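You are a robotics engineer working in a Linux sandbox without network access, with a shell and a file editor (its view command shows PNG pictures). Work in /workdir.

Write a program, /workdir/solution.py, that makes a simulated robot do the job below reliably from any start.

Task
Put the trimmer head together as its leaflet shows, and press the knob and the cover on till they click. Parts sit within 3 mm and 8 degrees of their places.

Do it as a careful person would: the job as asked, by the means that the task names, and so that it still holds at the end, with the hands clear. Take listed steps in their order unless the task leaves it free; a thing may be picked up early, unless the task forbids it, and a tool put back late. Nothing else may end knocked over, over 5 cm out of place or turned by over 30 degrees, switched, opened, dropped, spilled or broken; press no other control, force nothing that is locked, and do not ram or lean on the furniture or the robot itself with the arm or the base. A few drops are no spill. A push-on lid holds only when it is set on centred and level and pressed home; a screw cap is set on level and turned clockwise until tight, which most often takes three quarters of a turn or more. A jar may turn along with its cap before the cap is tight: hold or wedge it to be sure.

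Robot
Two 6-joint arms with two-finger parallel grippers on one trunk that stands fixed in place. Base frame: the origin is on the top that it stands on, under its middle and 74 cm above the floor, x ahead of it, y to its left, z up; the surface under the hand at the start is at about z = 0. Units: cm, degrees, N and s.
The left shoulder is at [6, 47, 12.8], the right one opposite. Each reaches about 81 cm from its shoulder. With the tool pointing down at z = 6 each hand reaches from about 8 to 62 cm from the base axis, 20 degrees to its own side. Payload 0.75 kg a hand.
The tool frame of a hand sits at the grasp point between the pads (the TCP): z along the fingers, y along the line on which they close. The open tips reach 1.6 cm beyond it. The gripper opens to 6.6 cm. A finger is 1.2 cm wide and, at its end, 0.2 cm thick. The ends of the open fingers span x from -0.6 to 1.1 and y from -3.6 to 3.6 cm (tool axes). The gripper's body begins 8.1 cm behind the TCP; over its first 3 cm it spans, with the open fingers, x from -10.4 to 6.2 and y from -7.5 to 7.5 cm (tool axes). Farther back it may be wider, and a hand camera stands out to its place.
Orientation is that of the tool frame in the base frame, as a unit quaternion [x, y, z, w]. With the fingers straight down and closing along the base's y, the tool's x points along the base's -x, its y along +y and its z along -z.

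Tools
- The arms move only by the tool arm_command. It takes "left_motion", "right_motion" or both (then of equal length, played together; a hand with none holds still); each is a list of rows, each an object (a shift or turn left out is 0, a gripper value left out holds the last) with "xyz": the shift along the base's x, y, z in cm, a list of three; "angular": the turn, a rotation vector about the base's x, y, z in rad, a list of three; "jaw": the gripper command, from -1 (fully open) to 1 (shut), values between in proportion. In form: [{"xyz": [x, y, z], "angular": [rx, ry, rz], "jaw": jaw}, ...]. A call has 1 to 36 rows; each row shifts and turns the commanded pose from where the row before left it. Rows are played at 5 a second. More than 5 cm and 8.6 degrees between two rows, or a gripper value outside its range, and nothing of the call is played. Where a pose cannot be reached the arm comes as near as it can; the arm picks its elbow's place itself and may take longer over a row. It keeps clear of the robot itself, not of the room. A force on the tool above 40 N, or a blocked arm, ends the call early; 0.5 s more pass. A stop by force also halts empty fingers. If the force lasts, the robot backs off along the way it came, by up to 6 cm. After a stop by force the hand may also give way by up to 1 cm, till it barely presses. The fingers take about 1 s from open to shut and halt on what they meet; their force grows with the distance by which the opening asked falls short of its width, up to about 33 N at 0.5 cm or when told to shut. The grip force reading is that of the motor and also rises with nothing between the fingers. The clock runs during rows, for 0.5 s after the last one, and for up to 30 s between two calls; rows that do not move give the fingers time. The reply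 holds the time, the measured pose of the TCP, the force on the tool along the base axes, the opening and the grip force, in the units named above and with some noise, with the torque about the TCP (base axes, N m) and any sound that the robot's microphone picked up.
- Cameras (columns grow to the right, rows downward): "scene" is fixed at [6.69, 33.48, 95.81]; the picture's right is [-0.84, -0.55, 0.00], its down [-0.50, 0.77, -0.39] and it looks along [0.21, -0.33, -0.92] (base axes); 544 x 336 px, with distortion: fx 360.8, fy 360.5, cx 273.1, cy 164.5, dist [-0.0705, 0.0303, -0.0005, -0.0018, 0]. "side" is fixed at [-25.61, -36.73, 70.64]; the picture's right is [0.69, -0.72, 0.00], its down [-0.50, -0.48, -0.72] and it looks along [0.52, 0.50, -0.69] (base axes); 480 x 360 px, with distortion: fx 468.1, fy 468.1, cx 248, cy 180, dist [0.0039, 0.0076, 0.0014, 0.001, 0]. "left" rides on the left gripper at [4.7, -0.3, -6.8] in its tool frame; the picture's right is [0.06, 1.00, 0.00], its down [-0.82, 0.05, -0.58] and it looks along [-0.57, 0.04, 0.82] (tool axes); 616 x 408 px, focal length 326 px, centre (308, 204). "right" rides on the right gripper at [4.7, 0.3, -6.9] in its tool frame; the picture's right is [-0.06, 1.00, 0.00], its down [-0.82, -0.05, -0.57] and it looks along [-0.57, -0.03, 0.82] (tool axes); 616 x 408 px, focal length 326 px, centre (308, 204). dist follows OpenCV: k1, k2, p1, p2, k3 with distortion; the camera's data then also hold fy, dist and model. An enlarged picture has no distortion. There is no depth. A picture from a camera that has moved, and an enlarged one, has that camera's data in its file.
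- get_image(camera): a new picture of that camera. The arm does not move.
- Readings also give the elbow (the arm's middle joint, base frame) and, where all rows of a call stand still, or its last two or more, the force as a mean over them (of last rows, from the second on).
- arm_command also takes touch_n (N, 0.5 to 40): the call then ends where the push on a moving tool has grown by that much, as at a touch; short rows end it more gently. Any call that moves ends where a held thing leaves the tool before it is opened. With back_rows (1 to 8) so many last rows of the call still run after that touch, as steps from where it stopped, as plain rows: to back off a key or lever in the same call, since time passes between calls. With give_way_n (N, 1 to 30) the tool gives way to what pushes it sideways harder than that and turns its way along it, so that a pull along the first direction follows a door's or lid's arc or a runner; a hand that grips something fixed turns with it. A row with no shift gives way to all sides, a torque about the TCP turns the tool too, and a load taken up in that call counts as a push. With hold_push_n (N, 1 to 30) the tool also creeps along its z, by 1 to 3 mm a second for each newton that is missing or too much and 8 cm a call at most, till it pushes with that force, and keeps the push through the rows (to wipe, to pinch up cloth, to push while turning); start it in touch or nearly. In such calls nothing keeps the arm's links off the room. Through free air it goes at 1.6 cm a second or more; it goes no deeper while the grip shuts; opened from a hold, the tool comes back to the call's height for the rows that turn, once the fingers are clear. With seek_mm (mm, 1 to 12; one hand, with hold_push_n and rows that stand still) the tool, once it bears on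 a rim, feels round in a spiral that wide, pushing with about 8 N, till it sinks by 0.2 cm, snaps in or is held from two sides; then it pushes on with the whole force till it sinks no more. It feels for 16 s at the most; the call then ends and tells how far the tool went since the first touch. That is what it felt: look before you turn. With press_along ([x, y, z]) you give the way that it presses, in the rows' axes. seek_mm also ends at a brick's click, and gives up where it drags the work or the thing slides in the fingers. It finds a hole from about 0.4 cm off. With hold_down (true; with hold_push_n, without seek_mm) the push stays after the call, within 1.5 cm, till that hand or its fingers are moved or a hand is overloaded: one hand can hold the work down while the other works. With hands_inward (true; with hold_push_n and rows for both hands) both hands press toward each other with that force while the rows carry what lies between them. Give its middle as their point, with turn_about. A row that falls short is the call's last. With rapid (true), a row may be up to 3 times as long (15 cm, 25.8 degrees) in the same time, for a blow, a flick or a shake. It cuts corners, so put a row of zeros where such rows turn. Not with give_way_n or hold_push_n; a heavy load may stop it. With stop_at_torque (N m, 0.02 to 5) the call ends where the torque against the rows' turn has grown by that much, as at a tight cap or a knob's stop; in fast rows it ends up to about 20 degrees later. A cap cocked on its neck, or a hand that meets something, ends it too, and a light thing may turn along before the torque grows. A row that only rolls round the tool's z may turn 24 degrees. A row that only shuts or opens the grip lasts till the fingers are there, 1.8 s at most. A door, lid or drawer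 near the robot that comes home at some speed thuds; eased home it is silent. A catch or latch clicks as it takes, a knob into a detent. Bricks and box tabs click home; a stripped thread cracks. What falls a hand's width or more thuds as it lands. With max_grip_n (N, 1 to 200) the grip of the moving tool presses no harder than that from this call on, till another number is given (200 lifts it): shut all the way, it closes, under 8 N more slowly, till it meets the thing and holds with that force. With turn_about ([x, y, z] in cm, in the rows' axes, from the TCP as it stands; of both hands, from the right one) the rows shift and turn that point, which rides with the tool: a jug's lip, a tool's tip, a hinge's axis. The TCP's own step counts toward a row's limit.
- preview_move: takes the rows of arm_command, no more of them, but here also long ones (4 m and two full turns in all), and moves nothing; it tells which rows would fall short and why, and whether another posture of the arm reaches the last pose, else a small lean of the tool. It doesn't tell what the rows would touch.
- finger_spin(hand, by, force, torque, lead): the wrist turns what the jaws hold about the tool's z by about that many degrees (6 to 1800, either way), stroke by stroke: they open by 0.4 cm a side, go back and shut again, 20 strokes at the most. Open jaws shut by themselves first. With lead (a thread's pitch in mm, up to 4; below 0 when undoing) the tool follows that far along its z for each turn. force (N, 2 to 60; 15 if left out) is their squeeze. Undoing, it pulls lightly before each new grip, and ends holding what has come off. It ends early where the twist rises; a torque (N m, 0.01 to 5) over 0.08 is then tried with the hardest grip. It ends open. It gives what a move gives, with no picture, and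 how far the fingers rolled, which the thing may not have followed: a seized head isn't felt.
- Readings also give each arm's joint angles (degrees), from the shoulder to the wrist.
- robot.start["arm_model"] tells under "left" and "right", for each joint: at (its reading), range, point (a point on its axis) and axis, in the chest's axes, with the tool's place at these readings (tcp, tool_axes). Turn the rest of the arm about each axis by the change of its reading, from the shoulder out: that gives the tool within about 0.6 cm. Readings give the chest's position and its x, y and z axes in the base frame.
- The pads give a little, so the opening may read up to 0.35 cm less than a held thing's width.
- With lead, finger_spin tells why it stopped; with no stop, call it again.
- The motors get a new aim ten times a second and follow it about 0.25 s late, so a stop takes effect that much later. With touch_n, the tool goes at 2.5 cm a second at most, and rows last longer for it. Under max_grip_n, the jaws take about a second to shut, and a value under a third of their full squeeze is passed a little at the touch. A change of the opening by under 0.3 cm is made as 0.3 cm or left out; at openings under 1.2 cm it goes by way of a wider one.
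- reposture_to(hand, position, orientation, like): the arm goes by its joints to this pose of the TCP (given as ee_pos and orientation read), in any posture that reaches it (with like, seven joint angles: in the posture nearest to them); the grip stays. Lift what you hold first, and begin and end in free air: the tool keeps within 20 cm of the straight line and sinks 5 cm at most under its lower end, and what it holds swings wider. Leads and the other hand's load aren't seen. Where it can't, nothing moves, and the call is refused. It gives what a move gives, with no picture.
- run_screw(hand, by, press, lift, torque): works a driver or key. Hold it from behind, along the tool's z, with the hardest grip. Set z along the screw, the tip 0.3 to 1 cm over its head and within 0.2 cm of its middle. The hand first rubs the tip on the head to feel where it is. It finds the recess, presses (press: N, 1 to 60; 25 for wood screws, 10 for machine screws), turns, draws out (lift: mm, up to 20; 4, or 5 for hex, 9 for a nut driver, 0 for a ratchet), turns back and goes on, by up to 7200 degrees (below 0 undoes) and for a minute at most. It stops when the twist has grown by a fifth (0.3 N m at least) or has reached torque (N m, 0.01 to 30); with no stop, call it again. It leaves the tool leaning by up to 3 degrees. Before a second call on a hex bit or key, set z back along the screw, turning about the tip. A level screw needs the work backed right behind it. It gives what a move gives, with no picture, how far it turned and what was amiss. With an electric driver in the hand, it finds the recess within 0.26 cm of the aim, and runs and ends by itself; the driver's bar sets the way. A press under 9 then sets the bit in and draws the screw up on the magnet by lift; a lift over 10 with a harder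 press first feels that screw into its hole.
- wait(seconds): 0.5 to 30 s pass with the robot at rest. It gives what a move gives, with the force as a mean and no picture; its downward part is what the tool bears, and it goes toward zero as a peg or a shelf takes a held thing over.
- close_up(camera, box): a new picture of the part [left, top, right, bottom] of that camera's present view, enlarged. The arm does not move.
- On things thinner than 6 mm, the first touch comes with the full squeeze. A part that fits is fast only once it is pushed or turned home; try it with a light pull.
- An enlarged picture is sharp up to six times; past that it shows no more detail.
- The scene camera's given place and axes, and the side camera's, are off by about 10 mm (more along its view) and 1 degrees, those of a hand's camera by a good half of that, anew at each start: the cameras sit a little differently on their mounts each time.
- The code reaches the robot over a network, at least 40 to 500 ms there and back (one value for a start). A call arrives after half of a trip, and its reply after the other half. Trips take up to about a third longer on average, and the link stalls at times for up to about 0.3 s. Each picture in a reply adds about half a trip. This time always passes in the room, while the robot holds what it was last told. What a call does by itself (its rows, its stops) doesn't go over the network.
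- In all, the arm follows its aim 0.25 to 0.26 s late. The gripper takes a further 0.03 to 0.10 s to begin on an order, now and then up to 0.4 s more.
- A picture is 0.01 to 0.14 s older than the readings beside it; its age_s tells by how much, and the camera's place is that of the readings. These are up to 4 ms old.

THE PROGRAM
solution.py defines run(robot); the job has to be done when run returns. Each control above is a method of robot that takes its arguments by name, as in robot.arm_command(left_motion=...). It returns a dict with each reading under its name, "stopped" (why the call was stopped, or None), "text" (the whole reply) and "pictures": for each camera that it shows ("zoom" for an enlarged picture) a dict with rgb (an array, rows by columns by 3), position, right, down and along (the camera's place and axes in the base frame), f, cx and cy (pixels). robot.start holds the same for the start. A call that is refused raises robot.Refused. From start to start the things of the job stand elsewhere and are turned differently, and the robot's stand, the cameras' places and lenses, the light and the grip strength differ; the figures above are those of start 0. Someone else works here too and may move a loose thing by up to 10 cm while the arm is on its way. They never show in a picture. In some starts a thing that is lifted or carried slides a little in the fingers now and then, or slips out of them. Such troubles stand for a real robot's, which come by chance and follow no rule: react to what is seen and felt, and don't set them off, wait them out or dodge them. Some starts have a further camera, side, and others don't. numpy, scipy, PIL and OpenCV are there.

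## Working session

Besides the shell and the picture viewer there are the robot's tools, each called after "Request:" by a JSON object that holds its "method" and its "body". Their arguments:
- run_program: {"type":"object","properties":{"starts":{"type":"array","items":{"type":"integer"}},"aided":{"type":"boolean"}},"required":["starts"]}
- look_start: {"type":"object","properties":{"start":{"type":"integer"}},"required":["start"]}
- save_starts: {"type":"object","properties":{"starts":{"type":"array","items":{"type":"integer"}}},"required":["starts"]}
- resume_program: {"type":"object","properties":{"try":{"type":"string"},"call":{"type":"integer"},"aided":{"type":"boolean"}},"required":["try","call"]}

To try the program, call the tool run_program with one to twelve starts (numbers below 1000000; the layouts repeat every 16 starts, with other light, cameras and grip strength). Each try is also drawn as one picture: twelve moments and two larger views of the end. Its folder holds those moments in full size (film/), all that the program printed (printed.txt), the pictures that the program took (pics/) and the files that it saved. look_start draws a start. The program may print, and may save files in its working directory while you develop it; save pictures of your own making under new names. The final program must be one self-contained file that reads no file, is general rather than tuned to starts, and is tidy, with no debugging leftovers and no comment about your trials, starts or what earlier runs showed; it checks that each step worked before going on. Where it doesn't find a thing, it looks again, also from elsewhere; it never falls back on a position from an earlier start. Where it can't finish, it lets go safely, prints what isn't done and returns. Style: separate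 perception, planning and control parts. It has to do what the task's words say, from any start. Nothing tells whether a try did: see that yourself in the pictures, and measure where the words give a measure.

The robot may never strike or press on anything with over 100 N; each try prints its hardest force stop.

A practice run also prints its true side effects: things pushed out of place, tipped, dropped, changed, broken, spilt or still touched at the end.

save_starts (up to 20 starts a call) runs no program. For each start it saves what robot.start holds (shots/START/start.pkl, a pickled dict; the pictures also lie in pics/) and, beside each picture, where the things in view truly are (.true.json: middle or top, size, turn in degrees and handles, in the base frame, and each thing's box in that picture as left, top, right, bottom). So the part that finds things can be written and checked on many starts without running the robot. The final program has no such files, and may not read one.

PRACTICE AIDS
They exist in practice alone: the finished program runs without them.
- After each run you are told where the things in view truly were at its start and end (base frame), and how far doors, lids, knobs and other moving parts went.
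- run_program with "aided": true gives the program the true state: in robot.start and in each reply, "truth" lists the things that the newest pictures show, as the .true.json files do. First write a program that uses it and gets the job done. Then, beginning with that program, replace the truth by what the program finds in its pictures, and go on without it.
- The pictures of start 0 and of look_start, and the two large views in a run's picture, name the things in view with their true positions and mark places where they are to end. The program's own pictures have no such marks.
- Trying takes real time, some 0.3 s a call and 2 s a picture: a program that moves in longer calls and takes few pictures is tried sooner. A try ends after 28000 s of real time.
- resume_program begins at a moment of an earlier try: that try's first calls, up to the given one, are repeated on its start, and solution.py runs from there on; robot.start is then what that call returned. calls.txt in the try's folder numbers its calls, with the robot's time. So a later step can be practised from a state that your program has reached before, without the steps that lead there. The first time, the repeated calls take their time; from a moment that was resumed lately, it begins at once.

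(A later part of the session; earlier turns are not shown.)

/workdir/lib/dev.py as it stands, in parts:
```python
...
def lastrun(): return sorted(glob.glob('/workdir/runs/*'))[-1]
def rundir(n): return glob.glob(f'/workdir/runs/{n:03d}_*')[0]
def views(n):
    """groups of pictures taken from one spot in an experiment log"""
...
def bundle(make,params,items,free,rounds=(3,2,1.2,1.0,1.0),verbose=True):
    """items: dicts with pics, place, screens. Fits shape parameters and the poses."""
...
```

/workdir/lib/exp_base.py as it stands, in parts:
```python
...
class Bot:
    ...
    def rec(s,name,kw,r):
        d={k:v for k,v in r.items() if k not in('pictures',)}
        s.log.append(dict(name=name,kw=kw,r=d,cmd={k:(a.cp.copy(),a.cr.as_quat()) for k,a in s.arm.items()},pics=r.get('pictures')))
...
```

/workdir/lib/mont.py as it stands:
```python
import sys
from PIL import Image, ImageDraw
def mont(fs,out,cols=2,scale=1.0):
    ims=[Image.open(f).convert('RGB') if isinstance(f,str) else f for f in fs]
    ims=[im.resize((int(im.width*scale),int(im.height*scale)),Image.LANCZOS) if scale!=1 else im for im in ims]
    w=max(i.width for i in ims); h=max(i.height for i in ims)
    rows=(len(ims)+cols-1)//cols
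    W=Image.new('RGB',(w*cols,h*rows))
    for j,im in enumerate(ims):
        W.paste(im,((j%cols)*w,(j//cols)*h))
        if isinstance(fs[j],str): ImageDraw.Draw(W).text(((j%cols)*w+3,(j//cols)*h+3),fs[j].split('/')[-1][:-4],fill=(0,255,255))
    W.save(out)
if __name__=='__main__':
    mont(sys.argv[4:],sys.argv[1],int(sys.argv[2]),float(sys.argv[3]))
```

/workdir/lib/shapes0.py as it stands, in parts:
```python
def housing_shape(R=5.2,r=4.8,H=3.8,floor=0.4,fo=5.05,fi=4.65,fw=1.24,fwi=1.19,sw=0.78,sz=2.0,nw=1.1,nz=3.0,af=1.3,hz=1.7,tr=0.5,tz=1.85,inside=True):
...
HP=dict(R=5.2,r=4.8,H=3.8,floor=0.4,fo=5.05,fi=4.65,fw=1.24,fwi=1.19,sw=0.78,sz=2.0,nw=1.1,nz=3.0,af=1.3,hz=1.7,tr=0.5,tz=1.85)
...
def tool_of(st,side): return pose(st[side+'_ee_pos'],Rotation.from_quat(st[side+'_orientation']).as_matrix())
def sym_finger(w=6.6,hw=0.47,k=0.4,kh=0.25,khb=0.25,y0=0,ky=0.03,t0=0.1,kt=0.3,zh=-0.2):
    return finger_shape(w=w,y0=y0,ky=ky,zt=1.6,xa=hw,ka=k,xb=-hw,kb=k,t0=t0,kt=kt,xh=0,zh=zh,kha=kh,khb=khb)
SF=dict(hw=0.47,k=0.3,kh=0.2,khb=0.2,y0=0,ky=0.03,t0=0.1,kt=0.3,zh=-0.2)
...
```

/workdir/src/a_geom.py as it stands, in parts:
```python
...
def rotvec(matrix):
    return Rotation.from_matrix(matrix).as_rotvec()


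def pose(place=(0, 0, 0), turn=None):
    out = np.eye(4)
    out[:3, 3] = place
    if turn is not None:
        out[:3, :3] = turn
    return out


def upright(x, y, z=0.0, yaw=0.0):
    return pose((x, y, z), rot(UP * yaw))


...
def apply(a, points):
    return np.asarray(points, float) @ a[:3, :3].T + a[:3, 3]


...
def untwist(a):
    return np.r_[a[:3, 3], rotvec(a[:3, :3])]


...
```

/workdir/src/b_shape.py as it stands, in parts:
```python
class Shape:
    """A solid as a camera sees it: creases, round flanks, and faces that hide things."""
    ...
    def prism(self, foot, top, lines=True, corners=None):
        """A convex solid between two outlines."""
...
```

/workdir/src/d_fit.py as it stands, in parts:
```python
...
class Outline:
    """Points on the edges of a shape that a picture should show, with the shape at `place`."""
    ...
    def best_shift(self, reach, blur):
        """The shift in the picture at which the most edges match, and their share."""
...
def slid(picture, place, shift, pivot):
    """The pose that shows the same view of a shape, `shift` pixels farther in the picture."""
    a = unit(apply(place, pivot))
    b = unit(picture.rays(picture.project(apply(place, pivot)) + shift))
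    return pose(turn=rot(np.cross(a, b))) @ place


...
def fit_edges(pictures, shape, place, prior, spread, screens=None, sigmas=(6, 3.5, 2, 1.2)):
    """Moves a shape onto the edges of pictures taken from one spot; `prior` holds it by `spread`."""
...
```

```bash
cd /workdir; cat >> lib/shapes0.py <<'EOF'
GF=pose((0.25,0,1.6),rot([0,4.4*DEG,0]))@pose((0,0,-1.6))
def fingers(w):
    s=sym_finger(w=w,**SF)
    b=Shape()
    for sy in(1,-1):
        def sec(d,hx,y0,y1): return np.array([(hx,y0,1.6-d),(-hx,y0,1.6-d),(-hx,y1,1.6-d),(hx,y1,1.6-d)])*(1,sy,1)
        y=w/2
        b.prism(sec(4,1.62,y+.37,y+1.97),sec(4.9,1.9,y+.45,y+2.5),lines=False)
        b.prism(sec(4.9,1.9,y+.45,y+2.5),sec(5.5,2.8,y+.5,y+2.8),lines=False)
        b.prism(sec(5.5,2.8,y+.5,y+2.8),sec(7.5,2.9,y+.6,y+2.8),lines=False)
    s.faces=apply(GF,np.vstack([s.faces,b.faces])); s.creases=apply(GF,s.creases)
    return s
def calib_fingers(pics,ws,M):
    c=[]
    p=pics[0]; S=fingers(ws[0])
    for dz in(-1.2,-.8,-.4,0,.4,.8,1.2):
        for dx in (-1.2,-.8,-.4,0,.4,.8,1.2):
            for dy in (-.8,-.4,0,.4,.8):
                pl=inv(M)@pose((dx,dy,dz))
                o=Outline(p,S,pl,spacing=12); sh,sc=o.best_shift(5,3); c.append((sc,slid(p,pl,sh,[0,0,0])))
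    c.sort(key=lambda a:-a[0])
    fs=[fit_edges([p],S,pl,inv(M),[1,1,1,.02,.02,.02],sigmas=(4,2.5,1.2)) for _,pl in c[:6]]
    f=max(fs,key=lambda f:f.share)
    for q,w in zip(pics,ws): q.kw=dict(w=w)
    it=dict(pics=pics,place=f.place); bundle(fingers,{},[it],[],rounds=(2,1.2,1),verbose=False)
    return inv(it['place']),it['share']
def locate(pics,S,guess,pivot,reach,yaws=(0,),scales=(1,),spread=(2,2,2,.1,.1,.1),screens=None,blur=3,keep=3):
    p=pics[0]; c=[]
    for yaw in yaws:
        for k in scales:
            pl=guess@upright(0,0,0,yaw); pl[:3,3]+=apply(pl,pivot)*(k-1)
            o=Outline(p,S,pl,screens,spacing=8)
            if len(o)<10: continue
            sh,sc=o.best_shift(reach,blur); c.append((sc,slid(p,pl,sh,pivot)))
    c.sort(key=lambda a:-a[0])
    fs=[fit_edges([p],S,pl,pl,spread,screens,sigmas=(5,3,2,1.2)) for _,pl in c[:keep]]
    if not fs: return None
    f=max(fs,key=lambda f:f.share)
    if len(pics)>1: f=fit_edges(pics,S,f.place,f.place,spread,screens,sigmas=(4,2,1.2))
    return f
HP.update(af=1.48,hz=1.38,tr=0.6,tz=1.56)
EOF
sed -i "s|def rundir(n): return glob.glob(f'/workdir/runs/{n:03d}_\*')\[0\]|def rundir(n): return glob.glob(f'/workdir/runs/{n:03d}_*')[0] if isinstance(n,int) else '/workdir/runs/'+n|" lib/dev.py
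cat > tmp/k1.py <<'EOF'
exec(open('/workdir/lib/dev.py').read()); exec(open('/workdir/lib/shapes0.py').read())
S=housing_shape(**HP); data={}; ims=[]
for run in ['010_start0','010_start8','010_start14']:
    V=views(run)
    for side in('right','left'):
        F=[v for v in V if v['cam']==side and v['tag']=='F']
        M0=inv(tool_of(F[1]['st'],side))@F[1]['pics'][0].told
        M,sh=calib_fingers([F[1]['pics'][0],F[0]['pics'][0]],[6.6,3.3],M0); print(run,side,sh,untwist(inv(M0)@M))
        scr=apply(inv(M),fingers(6.6).faces); rec=[]
        t=[t for t in V[0]['start']['truth'] if 'housing' in t['name']][0]; W=upright(*t['centre'][:2],0,t['yaw']*DEG)
        for v in V:
            if v['cam']==side and v['tag']=='H':
                p=v['pics'][0]; T=tool_of(v['st'],side)
                f=locate([p],S,inv(T@M)@W,[0,0,2],60,yaws=(-.05,0,.05),scales=(.96,1,1.04),screens=scr)
                if f is None: continue
                Tt=W@inv(f.place)@inv(M)
                rec.append(dict(st=v['st'],T=T,place=f.place,share=f.share,n=f.count,info=f.information,told=p.told))
                if run=='010_start8': print('  ',round(f.share,2),f.count,np.array(v['st'][side+'_joint angles'])[[0,1,3,4,5,6]],Tt[:3,3]-T[:3,3],rotvec(Tt[:3,:3]@T[:3,:3].T)/DEG)
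        data[run,side]=dict(M=M,W=W,rec=rec,start={k:v for k,v in V[0]['start'].items()})
pickle.dump(data,open('tmp/k1.pkl','wb'))
EOF
python3 tmp/k1.py
```

```text
Traceback (most recent call last):
  File "/workdir/tmp/k1.py", line 8, in <module>
    M,sh=calib_fingers([F[1]['pics'][0],F[0]['pics'][0]],[6.6,3.3],M0); print(run,side,sh,untwist(inv(M0)@M))
         ~~~~~~~~~~~~~^^^^^^^^^^^^^^^^^^^^^^^^^^^^^^^^^^^^^^^^^^^^^^^^
  File "<string>", line 105, in calib_fingers
  File "<string>", line 52, in bundle
ValueError: need at least one array to stack
```

```bash
cd /workdir; python3 - <<'EOF'
s=open('lib/shapes0.py').read()
s=s.replace("bundle(fingers,{},[it],[],rounds","bundle(lambda w,z=0: fingers(w),{'z':0},[it],['z'],rounds")
s=s.replace("lambda w,z=0:","lambda z,w:")
open('lib/shapes0.py','w').write(s)
EOF
time python3 tmp/k1.py
```

```text
010_start0 right 0.8262792556458066 [-0.199  0.077 -0.435  0.001  0.002 -0.006]
010_start0 left 0.8005194778733143 [ 0.146  0.31   0.814 -0.004 -0.002 -0.001]
010_start8 right 0.8237326870232105 [ 0.257  0.236  0.103 -0.01  -0.01  -0.013]
   0.83 366 [62.3 32.3 57.3 -1.  89.6 14.1] [-0.244  0.199 -0.072] [ 0.522 -0.761 -3.534]
   0.83 433 [ 55.8  39.7  53.4   7.1  87.2 -74.9] [ 0.014  0.146 -0.106] [-0.167 -0.528 -3.543]
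   0.81 379 [64.  40.6 44.6  0.5 96.  63.3] [-0.337  0.351 -0.125] [ 0.4   -1.141 -3.704]
   0.81 409 [64.2 38.1 59.  -4.  82.2 96.5] [-0.264  0.376 -0.112] [ 0.699 -1.05  -3.566]
   0.82 398 [  59.3   49.4   29.6   -0.4  103.3 -105.9] [ 0.014  0.235 -0.087] [ 0.219 -0.965 -3.654]
   0.82 416 [60.7 32.5 65.5  3.4 82.1  8.1] [-0.221  0.168 -0.096] [ 0.093 -0.802 -3.756]
   0.82 371 [64.6 42.5 40.6 -0.4 97.5 81.9] [-0.322  0.41  -0.117] [ 0.39  -1.115 -3.683]
   0.82 411 [ 64.1  27.9  70.7  -7.7  75.1 -62.3] [-0.071  0.15  -0.036] [ 1.151 -0.581 -3.385]
   0.82 377 [ 61.3  41.9  42.2   0.2  99.8 -19.9] [-0.153  0.229 -0.071] [ 0.045 -0.987 -3.664]
   0.84 385 [57.3 42.2 44.4 13.1 96.7 33.1] [-0.314  0.217 -0.157] [-0.306 -0.975 -3.949]
   0.84 375 [ 56.1  39.1  51.1   1.6  92.  -89.1] [ 0.035  0.188 -0.072] [ 0.033 -0.803 -3.478]
   0.82 399 [ 64.   50.1  33.5  -4.4  96.5 101.6] [-0.279  0.404 -0.152] [ 0.598 -1.243 -3.588]
   0.83 425 [ 59.7  40.   53.8   0.6  90.4 -19.9] [-0.118  0.107 -0.121] [ 0.286 -1.079 -3.712]
   0.85 349 [ 52.   18.9  86.6  17.6  66.7 -33.2] [-0.111  0.039 -0.052] [-0.341  0.106 -3.718]
   0.8 447 [63.7 40.1 54.  -0.9 87.3 85.4] [-0.297  0.359 -0.121] [ 0.489 -1.071 -3.656]
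   0.8 378 [ 65.5  32.   62.3 -10.6  85.7 -49.7] [-0.099  0.152 -0.055] [ 1.229 -1.024 -3.348]
   0.8 473 [61.  41.2 55.   2.1 87.4 15.8] [-0.234  0.175 -0.121] [ 0.198 -1.072 -3.659]
   0.82 436 [ 58.2  46.9  41.3   4.5 100.  -60.4] [-0.043  0.104 -0.156] [-0.164 -1.034 -3.706]
   0.8 426 [62.6 36.4 61.7 -1.9 83.9 43.2] [-0.298  0.258 -0.108] [ 0.591 -1.136 -3.627]
   0.85 378 [54.6 37.1 59.9 13.4 81.3 57. ] [-0.21   0.237 -0.063] [-0.253 -0.247 -3.808]
   0.81 418 [63.3 38.1 53.3  0.1 89.8 54.7] [-0.3    0.277 -0.101] [ 0.471 -0.988 -3.677]
   0.82 371 [ 72.4  35.8  55.4 -17.6  92.3  28.2] [-0.361  0.253 -0.093] [ 1.499 -1.435 -3.126]
010_start8 left 0.8089964390726336 [ 1.05   0.067  0.219 -0.     0.006  0.006]
   0.84 354 [61.6 36.3 50.6  1.7 94.3 50.5] [-0.115  0.448  0.474] [-2.395  5.68   1.731]
   0.83 397 [56.6 27.3 72.3  9.7 77.8 48.7] [-0.086  0.283  0.703] [-2.861  5.052  3.024]
   0.81 322 [ 55.5  32.5  56.2   2.2  94.  -60.2] [-0.014  0.529  0.456] [-2.886  5.252  1.827]
   0.82 388 [ 57.4  33.6  68.8   7.5  74.1 -61.4] [0.209 0.467 0.569] [-2.647  5.231  3.115]
   0.82 361 [63.9 31.3 61.7 -1.3 83.9 34.4] [-0.201  0.576  0.311] [-2.259  5.383  2.389]
   0.85 422 [ 51.4  53.6  33.3  22.5 103.1  72.6] [0.231 0.386 1.258] [-3.384  4.417  1.637]
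   0.82 431 [ 56.4  34.7  62.    4.   84.5 -34.5] [-0.005  0.52   0.495] [-2.859  5.244  2.597]
   0.83 449 [ 56.1  50.   36.2  10.7  99.3 130.2] [0.151 0.256 0.789] [-2.809  4.891  1.606]
   0.83 433 [61.8 36.2 59.   0.8 86.7 68. ] [-0.175  0.411  0.469] [-2.454  5.463  2.642]
   0.82 403 [64.2 39.5 50.7 -0.4 93.9 73.6] [-0.213  0.451  0.359] [-2.294  5.1    2.171]
   0.84 370 [61.1 37.2 49.5 -0.7 96.1 -2.4] [-0.136  0.519  0.429] [-2.059  5.334  1.73 ]
   0.8 381 [ 69.8  31.7  62.5 -11.1  83.9  90. ] [-0.236  0.595 -0.039] [-1.717  5.44   2.784]
   0.82 407 [ 60.6  32.7  65.   -0.8  81.8 -45.5] [-0.001  0.589  0.317] [-2.321  5.352  2.861]
   0.85 478 [ 56.5  46.8  43.3   8.7 100.   52.1] [-0.043  0.374  0.762] [-2.999  5.068  2.01 ]
   0.62 436 [ 58.3  34.6  64.5   2.6  83.3 -60.4] [-0.611 -0.101  0.701] [0.845 1.121 3.879]
   0.85 351 [ 60.4  43.3  42.1   2.4 104.3  19.3] [-0.132  0.585  0.501] [-2.731  5.07   1.618]
   0.82 352 [64.2 33.  58.   1.6 88.  78.6] [-0.225  0.427  0.434] [-2.336  5.23   2.186]
   0.84 442 [ 53.7  39.8  56.3  14.1  87.1 114.7] [0.112 0.15  0.909] [-3.183  4.637  2.537]
   0.81 431 [ 60.3  32.   69.6  -0.7  79.1 -13.3] [-0.11   0.553  0.327] [-2.49   5.345  3.228]
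   0.8 412 [ 67.2  42.9  47.5 -17.9  97.1 -68. ] [-0.002  0.825 -0.191] [-1.765  5.37   2.506]
   0.82 364 [  59.2   48.4   35.7    0.9   99.1 -102.1] [0.235 0.565 0.403] [-2.633  5.272  1.497]
   0.82 412 [ 64.8  43.4  44.   -2.9  94.7 120.4] [-0.084  0.414  0.275] [-2.319  5.217  1.84 ]
010_start14 right 0.8042323913594825 [-0.241 -0.576 -0.276  0.004 -0.002 -0.001]
010_start14 left 0.8257369248281188 [ 0.033 -0.325  1.124  0.001 -0.005 -0.   ]
real	0m46.671s
user	1m15.434s
sys	0m2.313s
```

```bash
cd /workdir && ls && ls src lib tmp runs && wc -l src/* lib/*
```

```text
lib
pics
runs
shots
solution.py
src
start0
tmp
lib:
dev.py
exp_base.py
kin0.py
mont.py
shapes0.py

runs:
002_start9
003_start0
004_start0
005_start0
006_start0
007_start0
008_start0
009_start0
010_start0
010_start14
010_start8

src:
a_geom.py
b_shape.py
d_fit.py

tmp:
f1.py
f2.py
f3.py
f4.py
h1.pkl
h1.py
h2.py
k1.pkl
k1.py
m.png
scenes0.png
scenes1.png
z0.png
z1.png
   78 src/a_geom.py
   63 src/b_shape.py
  205 src/d_fit.py
   74 lib/dev.py
   65 lib/exp_base.py
   30 lib/kin0.py
   14 lib/mont.py
  121 lib/shapes0.py
  650 total
```

```bash
cd /workdir && cat src/a_geom.py src/b_shape.py src/d_fit.py
```

```text
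import re

import cv2
import numpy as np
from scipy.spatial.transform import Rotation

# ----------------------------------------------------------------------------
# Geometry: poses are 4 x 4 matrices, lengths are cm, angles are rad
# ----------------------------------------------------------------------------

DEG = np.pi / 180
UP = np.array([0.0, 0.0, 1.0])


def rot(vector):
    return cv2.Rodrigues(np.asarray(vector, float).reshape(3, 1))[0]


def rotvec(matrix):
    return Rotation.from_matrix(matrix).as_rotvec()


def pose(place=(0, 0, 0), turn=None):
    out = np.eye(4)
    out[:3, 3] = place
    if turn is not None:
        out[:3, :3] = turn
    return out


def upright(x, y, z=0.0, yaw=0.0):
    return pose((x, y, z), rot(UP * yaw))


def inv(a):
    return pose(-a[:3, :3].T @ a[:3, 3], a[:3, :3].T)


def apply(a, points):
    return np.asarray(points, float) @ a[:3, :3].T + a[:3, 3]


def twist(six):
    return pose(six[:3], rot(six[3:]))


def untwist(a):
    return np.r_[a[:3, 3], rotvec(a[:3, :3])]


def yaw_of(a):
    return np.arctan2(a[1, 0] - a[0, 1], a[0, 0] + a[1, 1])


def tilt_of(a):
    return np.arccos(np.clip(a[2, 2], -1, 1))


def wrap(angle, period=2 * np.pi):
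    return (angle + period / 2) % period - period / 2


def norm(vector):
    return float(np.linalg.norm(vector))


def unit(vector):
    vector = np.asarray(vector, float)
    return vector / np.maximum(np.linalg.norm(vector, axis=-1, keepdims=True), 1e-12)


def polar(radius, angle):
    return np.stack([radius * np.cos(angle), radius * np.sin(angle)], -1)


def lifted(points, z):
    points = np.asarray(points, float)
    return np.column_stack([points, np.broadcast_to(z, len(points))])


class Shape:
    """A solid as a camera sees it: creases, round flanks, and faces that hide things."""

    def __init__(self):
        self.creases = np.zeros((0, 2, 3))
        self.flanks = []
        self.faces = np.zeros((0, 3, 3))

    def line(self, points, closed=False):
        points = np.asarray(points, float)
        if closed:
            points = np.vstack([points, points[:1]])
        self.creases = np.vstack([self.creases, np.stack([points[:-1], points[1:]], 1)])

    def strip(self, a, b, closed=False):
        a, b = np.asarray(a, float), np.asarray(b, float)
        if closed:
            a, b = np.vstack([a, a[:1]]), np.vstack([b, b[:1]])
        self.faces = np.vstack([self.faces, np.stack([a[:-1], a[1:], b[1:]], 1),
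                                np.stack([a[:-1], b[1:], b[:-1]], 1)])

    def prism(self, foot, top, lines=True, corners=None):
        """A convex solid between two outlines."""
        foot, top = np.asarray(foot, float), np.asarray(top, float)
        self.strip(foot, top, closed=True)
        for outline in (foot, top):
            self.strip(outline[1:], outline[[0] * (len(outline) - 1)])
            if lines:
                self.line(outline, closed=True)
        if lines:
            for k in range(len(foot)) if corners is None else corners:
                self.line([foot[k], top[k]])

    def box(self, low, high, lines=True):
        outline = [(low[0], low[1]), (high[0], low[1]), (high[0], high[1]), (low[0], high[1])]
        self.prism(lifted(outline, low[2]), lifted(outline, high[2]), lines)

    def ring(self, radius, z):
        self.line(lifted(polar(radius, np.arange(72) * 5 * DEG), z), closed=True)

    def turned(self, profile, rings, flanks=()):
        """A solid of revolution from (radius, z) points; rings and flanks index into them."""
        around = np.arange(36) * 10 * DEG
        circles = [lifted(polar(r, around), z) for r, z in profile]
        for a, b in zip(circles, circles[1:]):
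            self.strip(a, b, closed=True)
        for k in rings:
            self.ring(*profile[k])
        self.flanks += [(*profile[k], *profile[k + 1]) for k in flanks]

    def segments(self, eye):
        """The creases and the outlines of the flanks, for an eye in the shape's frame."""
        out = [self.creases]
        away, bearing = np.hypot(eye[0], eye[1]), np.arctan2(eye[1], eye[0])
        for r0, z0, r1, z1 in self.flanks:
            ratio = (r0 + (r1 - r0) * (eye[2] - z0) / (z1 - z0)) / max(away, 1e-6)
            spread = np.arccos(np.clip(ratio, -1, 1))
            for angle in (bearing + spread, bearing - spread):
                foot = np.r_[polar(r0, angle), z0]
                out.append([[foot, np.r_[polar(r1, angle), z1] if abs(ratio) < 1 else foot]])
        return np.concatenate(out)


class Picture:
    """A camera picture with its projection and its gradients."""

    def __init__(self, data):
        self.rgb = data["rgb"]
        self.focal = np.array([data["f"], data.get("fy", data["f"])], float)
        self.centre = np.array([data["cx"], data["cy"]], float) - 0.5
        self.dist = np.asarray(data["dist"], float) if "dist" in data else None
        self.size = np.array(self.rgb.shape[1::-1])
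        u, _, v = np.linalg.svd(np.column_stack([data["right"], data["down"], data["along"]]))
        self.told = pose(data["position"], u @ v)
        self._tone = self._bins = None

    def project(self, points):
        """Pixels of points given in the camera's frame."""
        points = np.asarray(points, float)
        flat = points[..., :2] / np.maximum(points[..., 2:], 0.1)
        if self.dist is not None:
            r2 = np.minimum((flat ** 2).sum(-1, keepdims=True), 1.5)
            flat = flat * (1 + self.dist[0] * r2 + self.dist[1] * r2 ** 2)
        return flat * self.focal + self.centre

    def rays(self, pixels):
        flat = (np.asarray(pixels, float) - self.centre) / self.focal
        if self.dist is not None:
            bent = flat
            for _ in range(6):
                r2 = (flat ** 2).sum(-1, keepdims=True)
                flat = bent / (1 + self.dist[0] * r2 + self.dist[1] * r2 ** 2)
        return np.concatenate([flat, np.ones_like(flat[..., :1])], -1)

    def inside(self, pixels, margin=0):
        return ((pixels >= margin) & (pixels <= self.size - 1 - margin)).all(-1)

    @property
    def tone(self):
        """Brightness and two colour differences, on a scale that favours the dark."""
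        if self._tone is None:
            root = np.sqrt(self.rgb.astype(np.float32) + 6) * 16
            mix = np.float32([[0.3, 0.5, 0.2], [0.5, 0, -0.5], [-0.25, 0.5, -0.25]])
            self._tone = cv2.GaussianBlur(cv2.transform(root, mix), (0, 0), 0.8)
        return self._tone

    def colours(self, pixels, image=None):
        pixels = np.asarray(pixels, np.float32)
        shape = pixels.shape[:-1]
        pixels = pixels.reshape(len(pixels), -1, 2)
        image = self.tone if image is None else image
        out = cv2.remap(image, pixels, None, cv2.INTER_LINEAR, borderMode=cv2.BORDER_REPLICATE)
        return out.reshape(*shape, -1)

    @property
    def bins(self):
        """The strength of sharp edges in each of eight directions."""
        if self._bins is None:
            smooth = cv2.GaussianBlur(self.tone, (0, 0), 0.9)
            sharp = smooth - cv2.GaussianBlur(self.tone, (0, 0), 4.0)
            gx, gy = (cv2.Sobel(sharp, cv2.CV_32F, *d, scale=0.125) for d in ((1, 0), (0, 1)))
            xx, yy, xy = (gx * gx).sum(2), (gy * gy).sum(2), (gx * gy).sum(2)
            strength = np.hypot(xx - yy, 2 * xy)
            strength /= strength + max(0.5, 8 * float(np.median(strength)))
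            angle = np.arctan2(2 * xy, xx - yy) / 2
            self._bins = [strength * np.cos(angle - k * np.pi / 8) ** 8 for k in range(8)]
        return self._bins


def hidden(points, faces, slack=0.06):
    """Which points lie behind a face; all are given in the camera's frame."""
    faces = faces[(faces[:, :, 2] > 0.5).all(1)]
    if not len(faces) or not len(points):
        return np.zeros(len(points), bool)
    sides = np.cross(faces, np.roll(faces, -1, 1))
    volume = np.einsum("ij,ij->i", sides[:, 0], faces[:, 2])
    keep = np.abs(volume) > 1e-7
    sides = (sides[keep] / volume[keep, None, None]).astype(np.float32)
    a, b, c = (points.astype(np.float32) @ sides[:, k].T for k in range(3))
    nearer = a + b + c > (1 + slack / points[:, 2:]).astype(np.float32)
    return ((a >= 0) & (b >= 0) & (c >= 0) & nearer).any(1)


class Outline:
    """Points on the edges of a shape that a picture should show, with the shape at `place`."""

    def __init__(self, picture, shape, place, screens=None, spacing=5.0):
        segments = shape.segments(inv(place)[:3, 3])
        ends = apply(place, segments)
        pixels = picture.project(ends)
        length = np.linalg.norm(pixels[:, 1] - pixels[:, 0], axis=1)
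        length = np.minimum(length, 3000) * (ends[:, :, 2] > 1).all(1)
        run = np.r_[0, np.cumsum(length)]
        at = np.arange(spacing / 2, run[-1], spacing)
        index = np.searchsorted(run, at, "right") - 1
        share = ((at - run[index]) / length[index])[:, None]
        points = segments[index, 0] * (1 - share) + segments[index, 1] * share
        along = unit(pixels[index, 1] - pixels[index, 0])
        normals = along[:, ::-1] * (1, -1)
        seen = apply(place, points)
        keep = np.flatnonzero(picture.inside(picture.project(seen), 3))
        keep = keep[~hidden(seen[keep], apply(place, shape.faces))]
        if screens is not None and len(screens):
            step = np.column_stack([normals[keep], np.zeros(len(keep))])
            step *= 4 * seen[keep, 2:] / picture.focal[0]
            both = hidden(np.vstack([seen[keep] + step, seen[keep] - step]), screens, 0.1)
            keep = keep[~both.reshape(2, -1).any(0)]
        self.picture, self.index, self.share = picture, index[keep], share[keep]
        self.points, self.normals = points[keep], normals[keep]
        self.pixels = picture.project(seen[keep])

    def __len__(self):
        return len(self.points)

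    def search(self, reach):
        """Finds the edges of the picture that cross each normal within `reach` pixels."""
        steps = np.arange(-int(reach) - 4, int(reach) + 5)
        line = self.pixels[:, None] + steps[:, None] * self.normals[:, None]
        along = (self.normals[:, ::-1] * (1, -1))[:, None]
        profile = sum(self.picture.colours(line + k * along) for k in (-3, -1.5, 0, 1.5, 3)) / 5
        slope = np.linalg.norm(profile[:, 2:] - profile[:, :-2], axis=2) / 2
        before, here, after = slope[:, 2:-4], slope[:, 3:-3], slope[:, 4:-2]
        peak = (here > before) & (here >= after)
        bend = np.minimum(before - 2 * here + after, -1e-6)
        self.offsets = steps[4:-4] + np.clip((before - after) / (2 * bend), -0.5, 0.5)
        sharp = np.maximum(here - np.minimum(slope[:, :-6], slope[:, 6:]), 0) ** 2
        self.strengths = peak * sharp / (sharp + 2.0) * (1 + np.log1p(here / 4))

    def misses(self, place, sigma):
        """Each point's way to its edge in pixels, and how much to trust that."""
        moved = self.picture.project(apply(place, self.points)) - self.pixels
        gaps = self.offsets - (moved * self.normals).sum(1, keepdims=True)
        weights = self.strengths * np.exp(-0.5 * (gaps / sigma) ** 2)
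        total = weights.sum(1)
        return (weights * gaps).sum(1) / (total + 1e-9), total / (total + 0.35)

    def jacobian(self, place):
        """The points' motion along their normals for a twist in the shape's frame."""
        seen = apply(place, self.points)
        pull = self.normals * self.picture.focal / seen[:, 2:]
        pull = np.column_stack([pull, -(pull * seen[:, :2]).sum(1) / seen[:, 2]]) @ place[:3, :3]
        return np.column_stack([pull, np.cross(self.points, pull)])

    def best_shift(self, reach, blur):
        """The shift in the picture at which the most edges match, and their share."""
        reach = int(reach)
        maps = self.picture.padded_bins(blur)
        which = np.round(np.arctan2(self.normals[:, 1], self.normals[:, 0]) * 8 / np.pi)
        total = np.zeros((2 * reach + 1,) * 2, np.float32)
        for (u, v), k in zip(np.round(self.pixels).astype(int) + PAD - reach, which.astype(int) % 8):
            total += maps[k][v:v + 2 * reach + 1, u:u + 2 * reach + 1]
        v, u = np.unravel_index(total.argmax(), total.shape)
        return np.array([u, v]) - reach, total[v, u] / max(len(self), 1)


PAD = 160


def padded_bins(self, blur):
    cache = self.__dict__.setdefault("_padded", {})
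    if blur not in cache:
        disc = cv2.getStructuringElement(cv2.MORPH_ELLIPSE, (2 * blur + 1,) * 2)
        cache[blur] = [np.pad(cv2.GaussianBlur(cv2.dilate(b, disc), (0, 0), 0.5 + blur / 2), PAD)
                       for b in self.bins]
    return cache[blur]


Picture.padded_bins = padded_bins


def slid(picture, place, shift, pivot):
    """The pose that shows the same view of a shape, `shift` pixels farther in the picture."""
    a = unit(apply(place, pivot))
    b = unit(picture.rays(picture.project(apply(place, pivot)) + shift))
    return pose(turn=rot(np.cross(a, b))) @ place


class Fit:
    """A shape's pose in a camera's frame, with the share of its edges that the pictures bear out."""

    def __init__(self, place, share, count, information):
        self.place, self.share, self.count, self.information = place, share, count, information


def fit_edges(pictures, shape, place, prior, spread, screens=None, sigmas=(6, 3.5, 2, 1.2)):
    """Moves a shape onto the edges of pictures taken from one spot; `prior` holds it by `spread`."""
    stiffness = np.diag(1 / np.asarray(spread, float) ** 2)
    outlines, information = [], stiffness
    for sigma in sigmas:
        outlines = [Outline(p, shape, place, screens) for p in pictures]
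        outlines = [o for o in outlines if len(o)]
        for outline in outlines:
            outline.search(3 * sigma + 2)
        for _ in range(8):
            information = stiffness.copy()
            pull = stiffness @ untwist(inv(place) @ prior)
            for outline in outlines:
                miss, trust = outline.misses(place, sigma)
                jacobian = outline.jacobian(place)
                weighted = jacobian.T * (trust / (2.0 + sigma ** 2))
                information += weighted @ jacobian
                pull += weighted @ miss
            place = place @ twist(1.3 * np.linalg.solve(information, pull))
    trust = [o.misses(place, 1.2)[1] for o in outlines]
    trust = np.concatenate(trust) if trust else np.zeros(0)
    return Fit(place, float(trust.mean()) if len(trust) else 0.0, len(trust), information)
```

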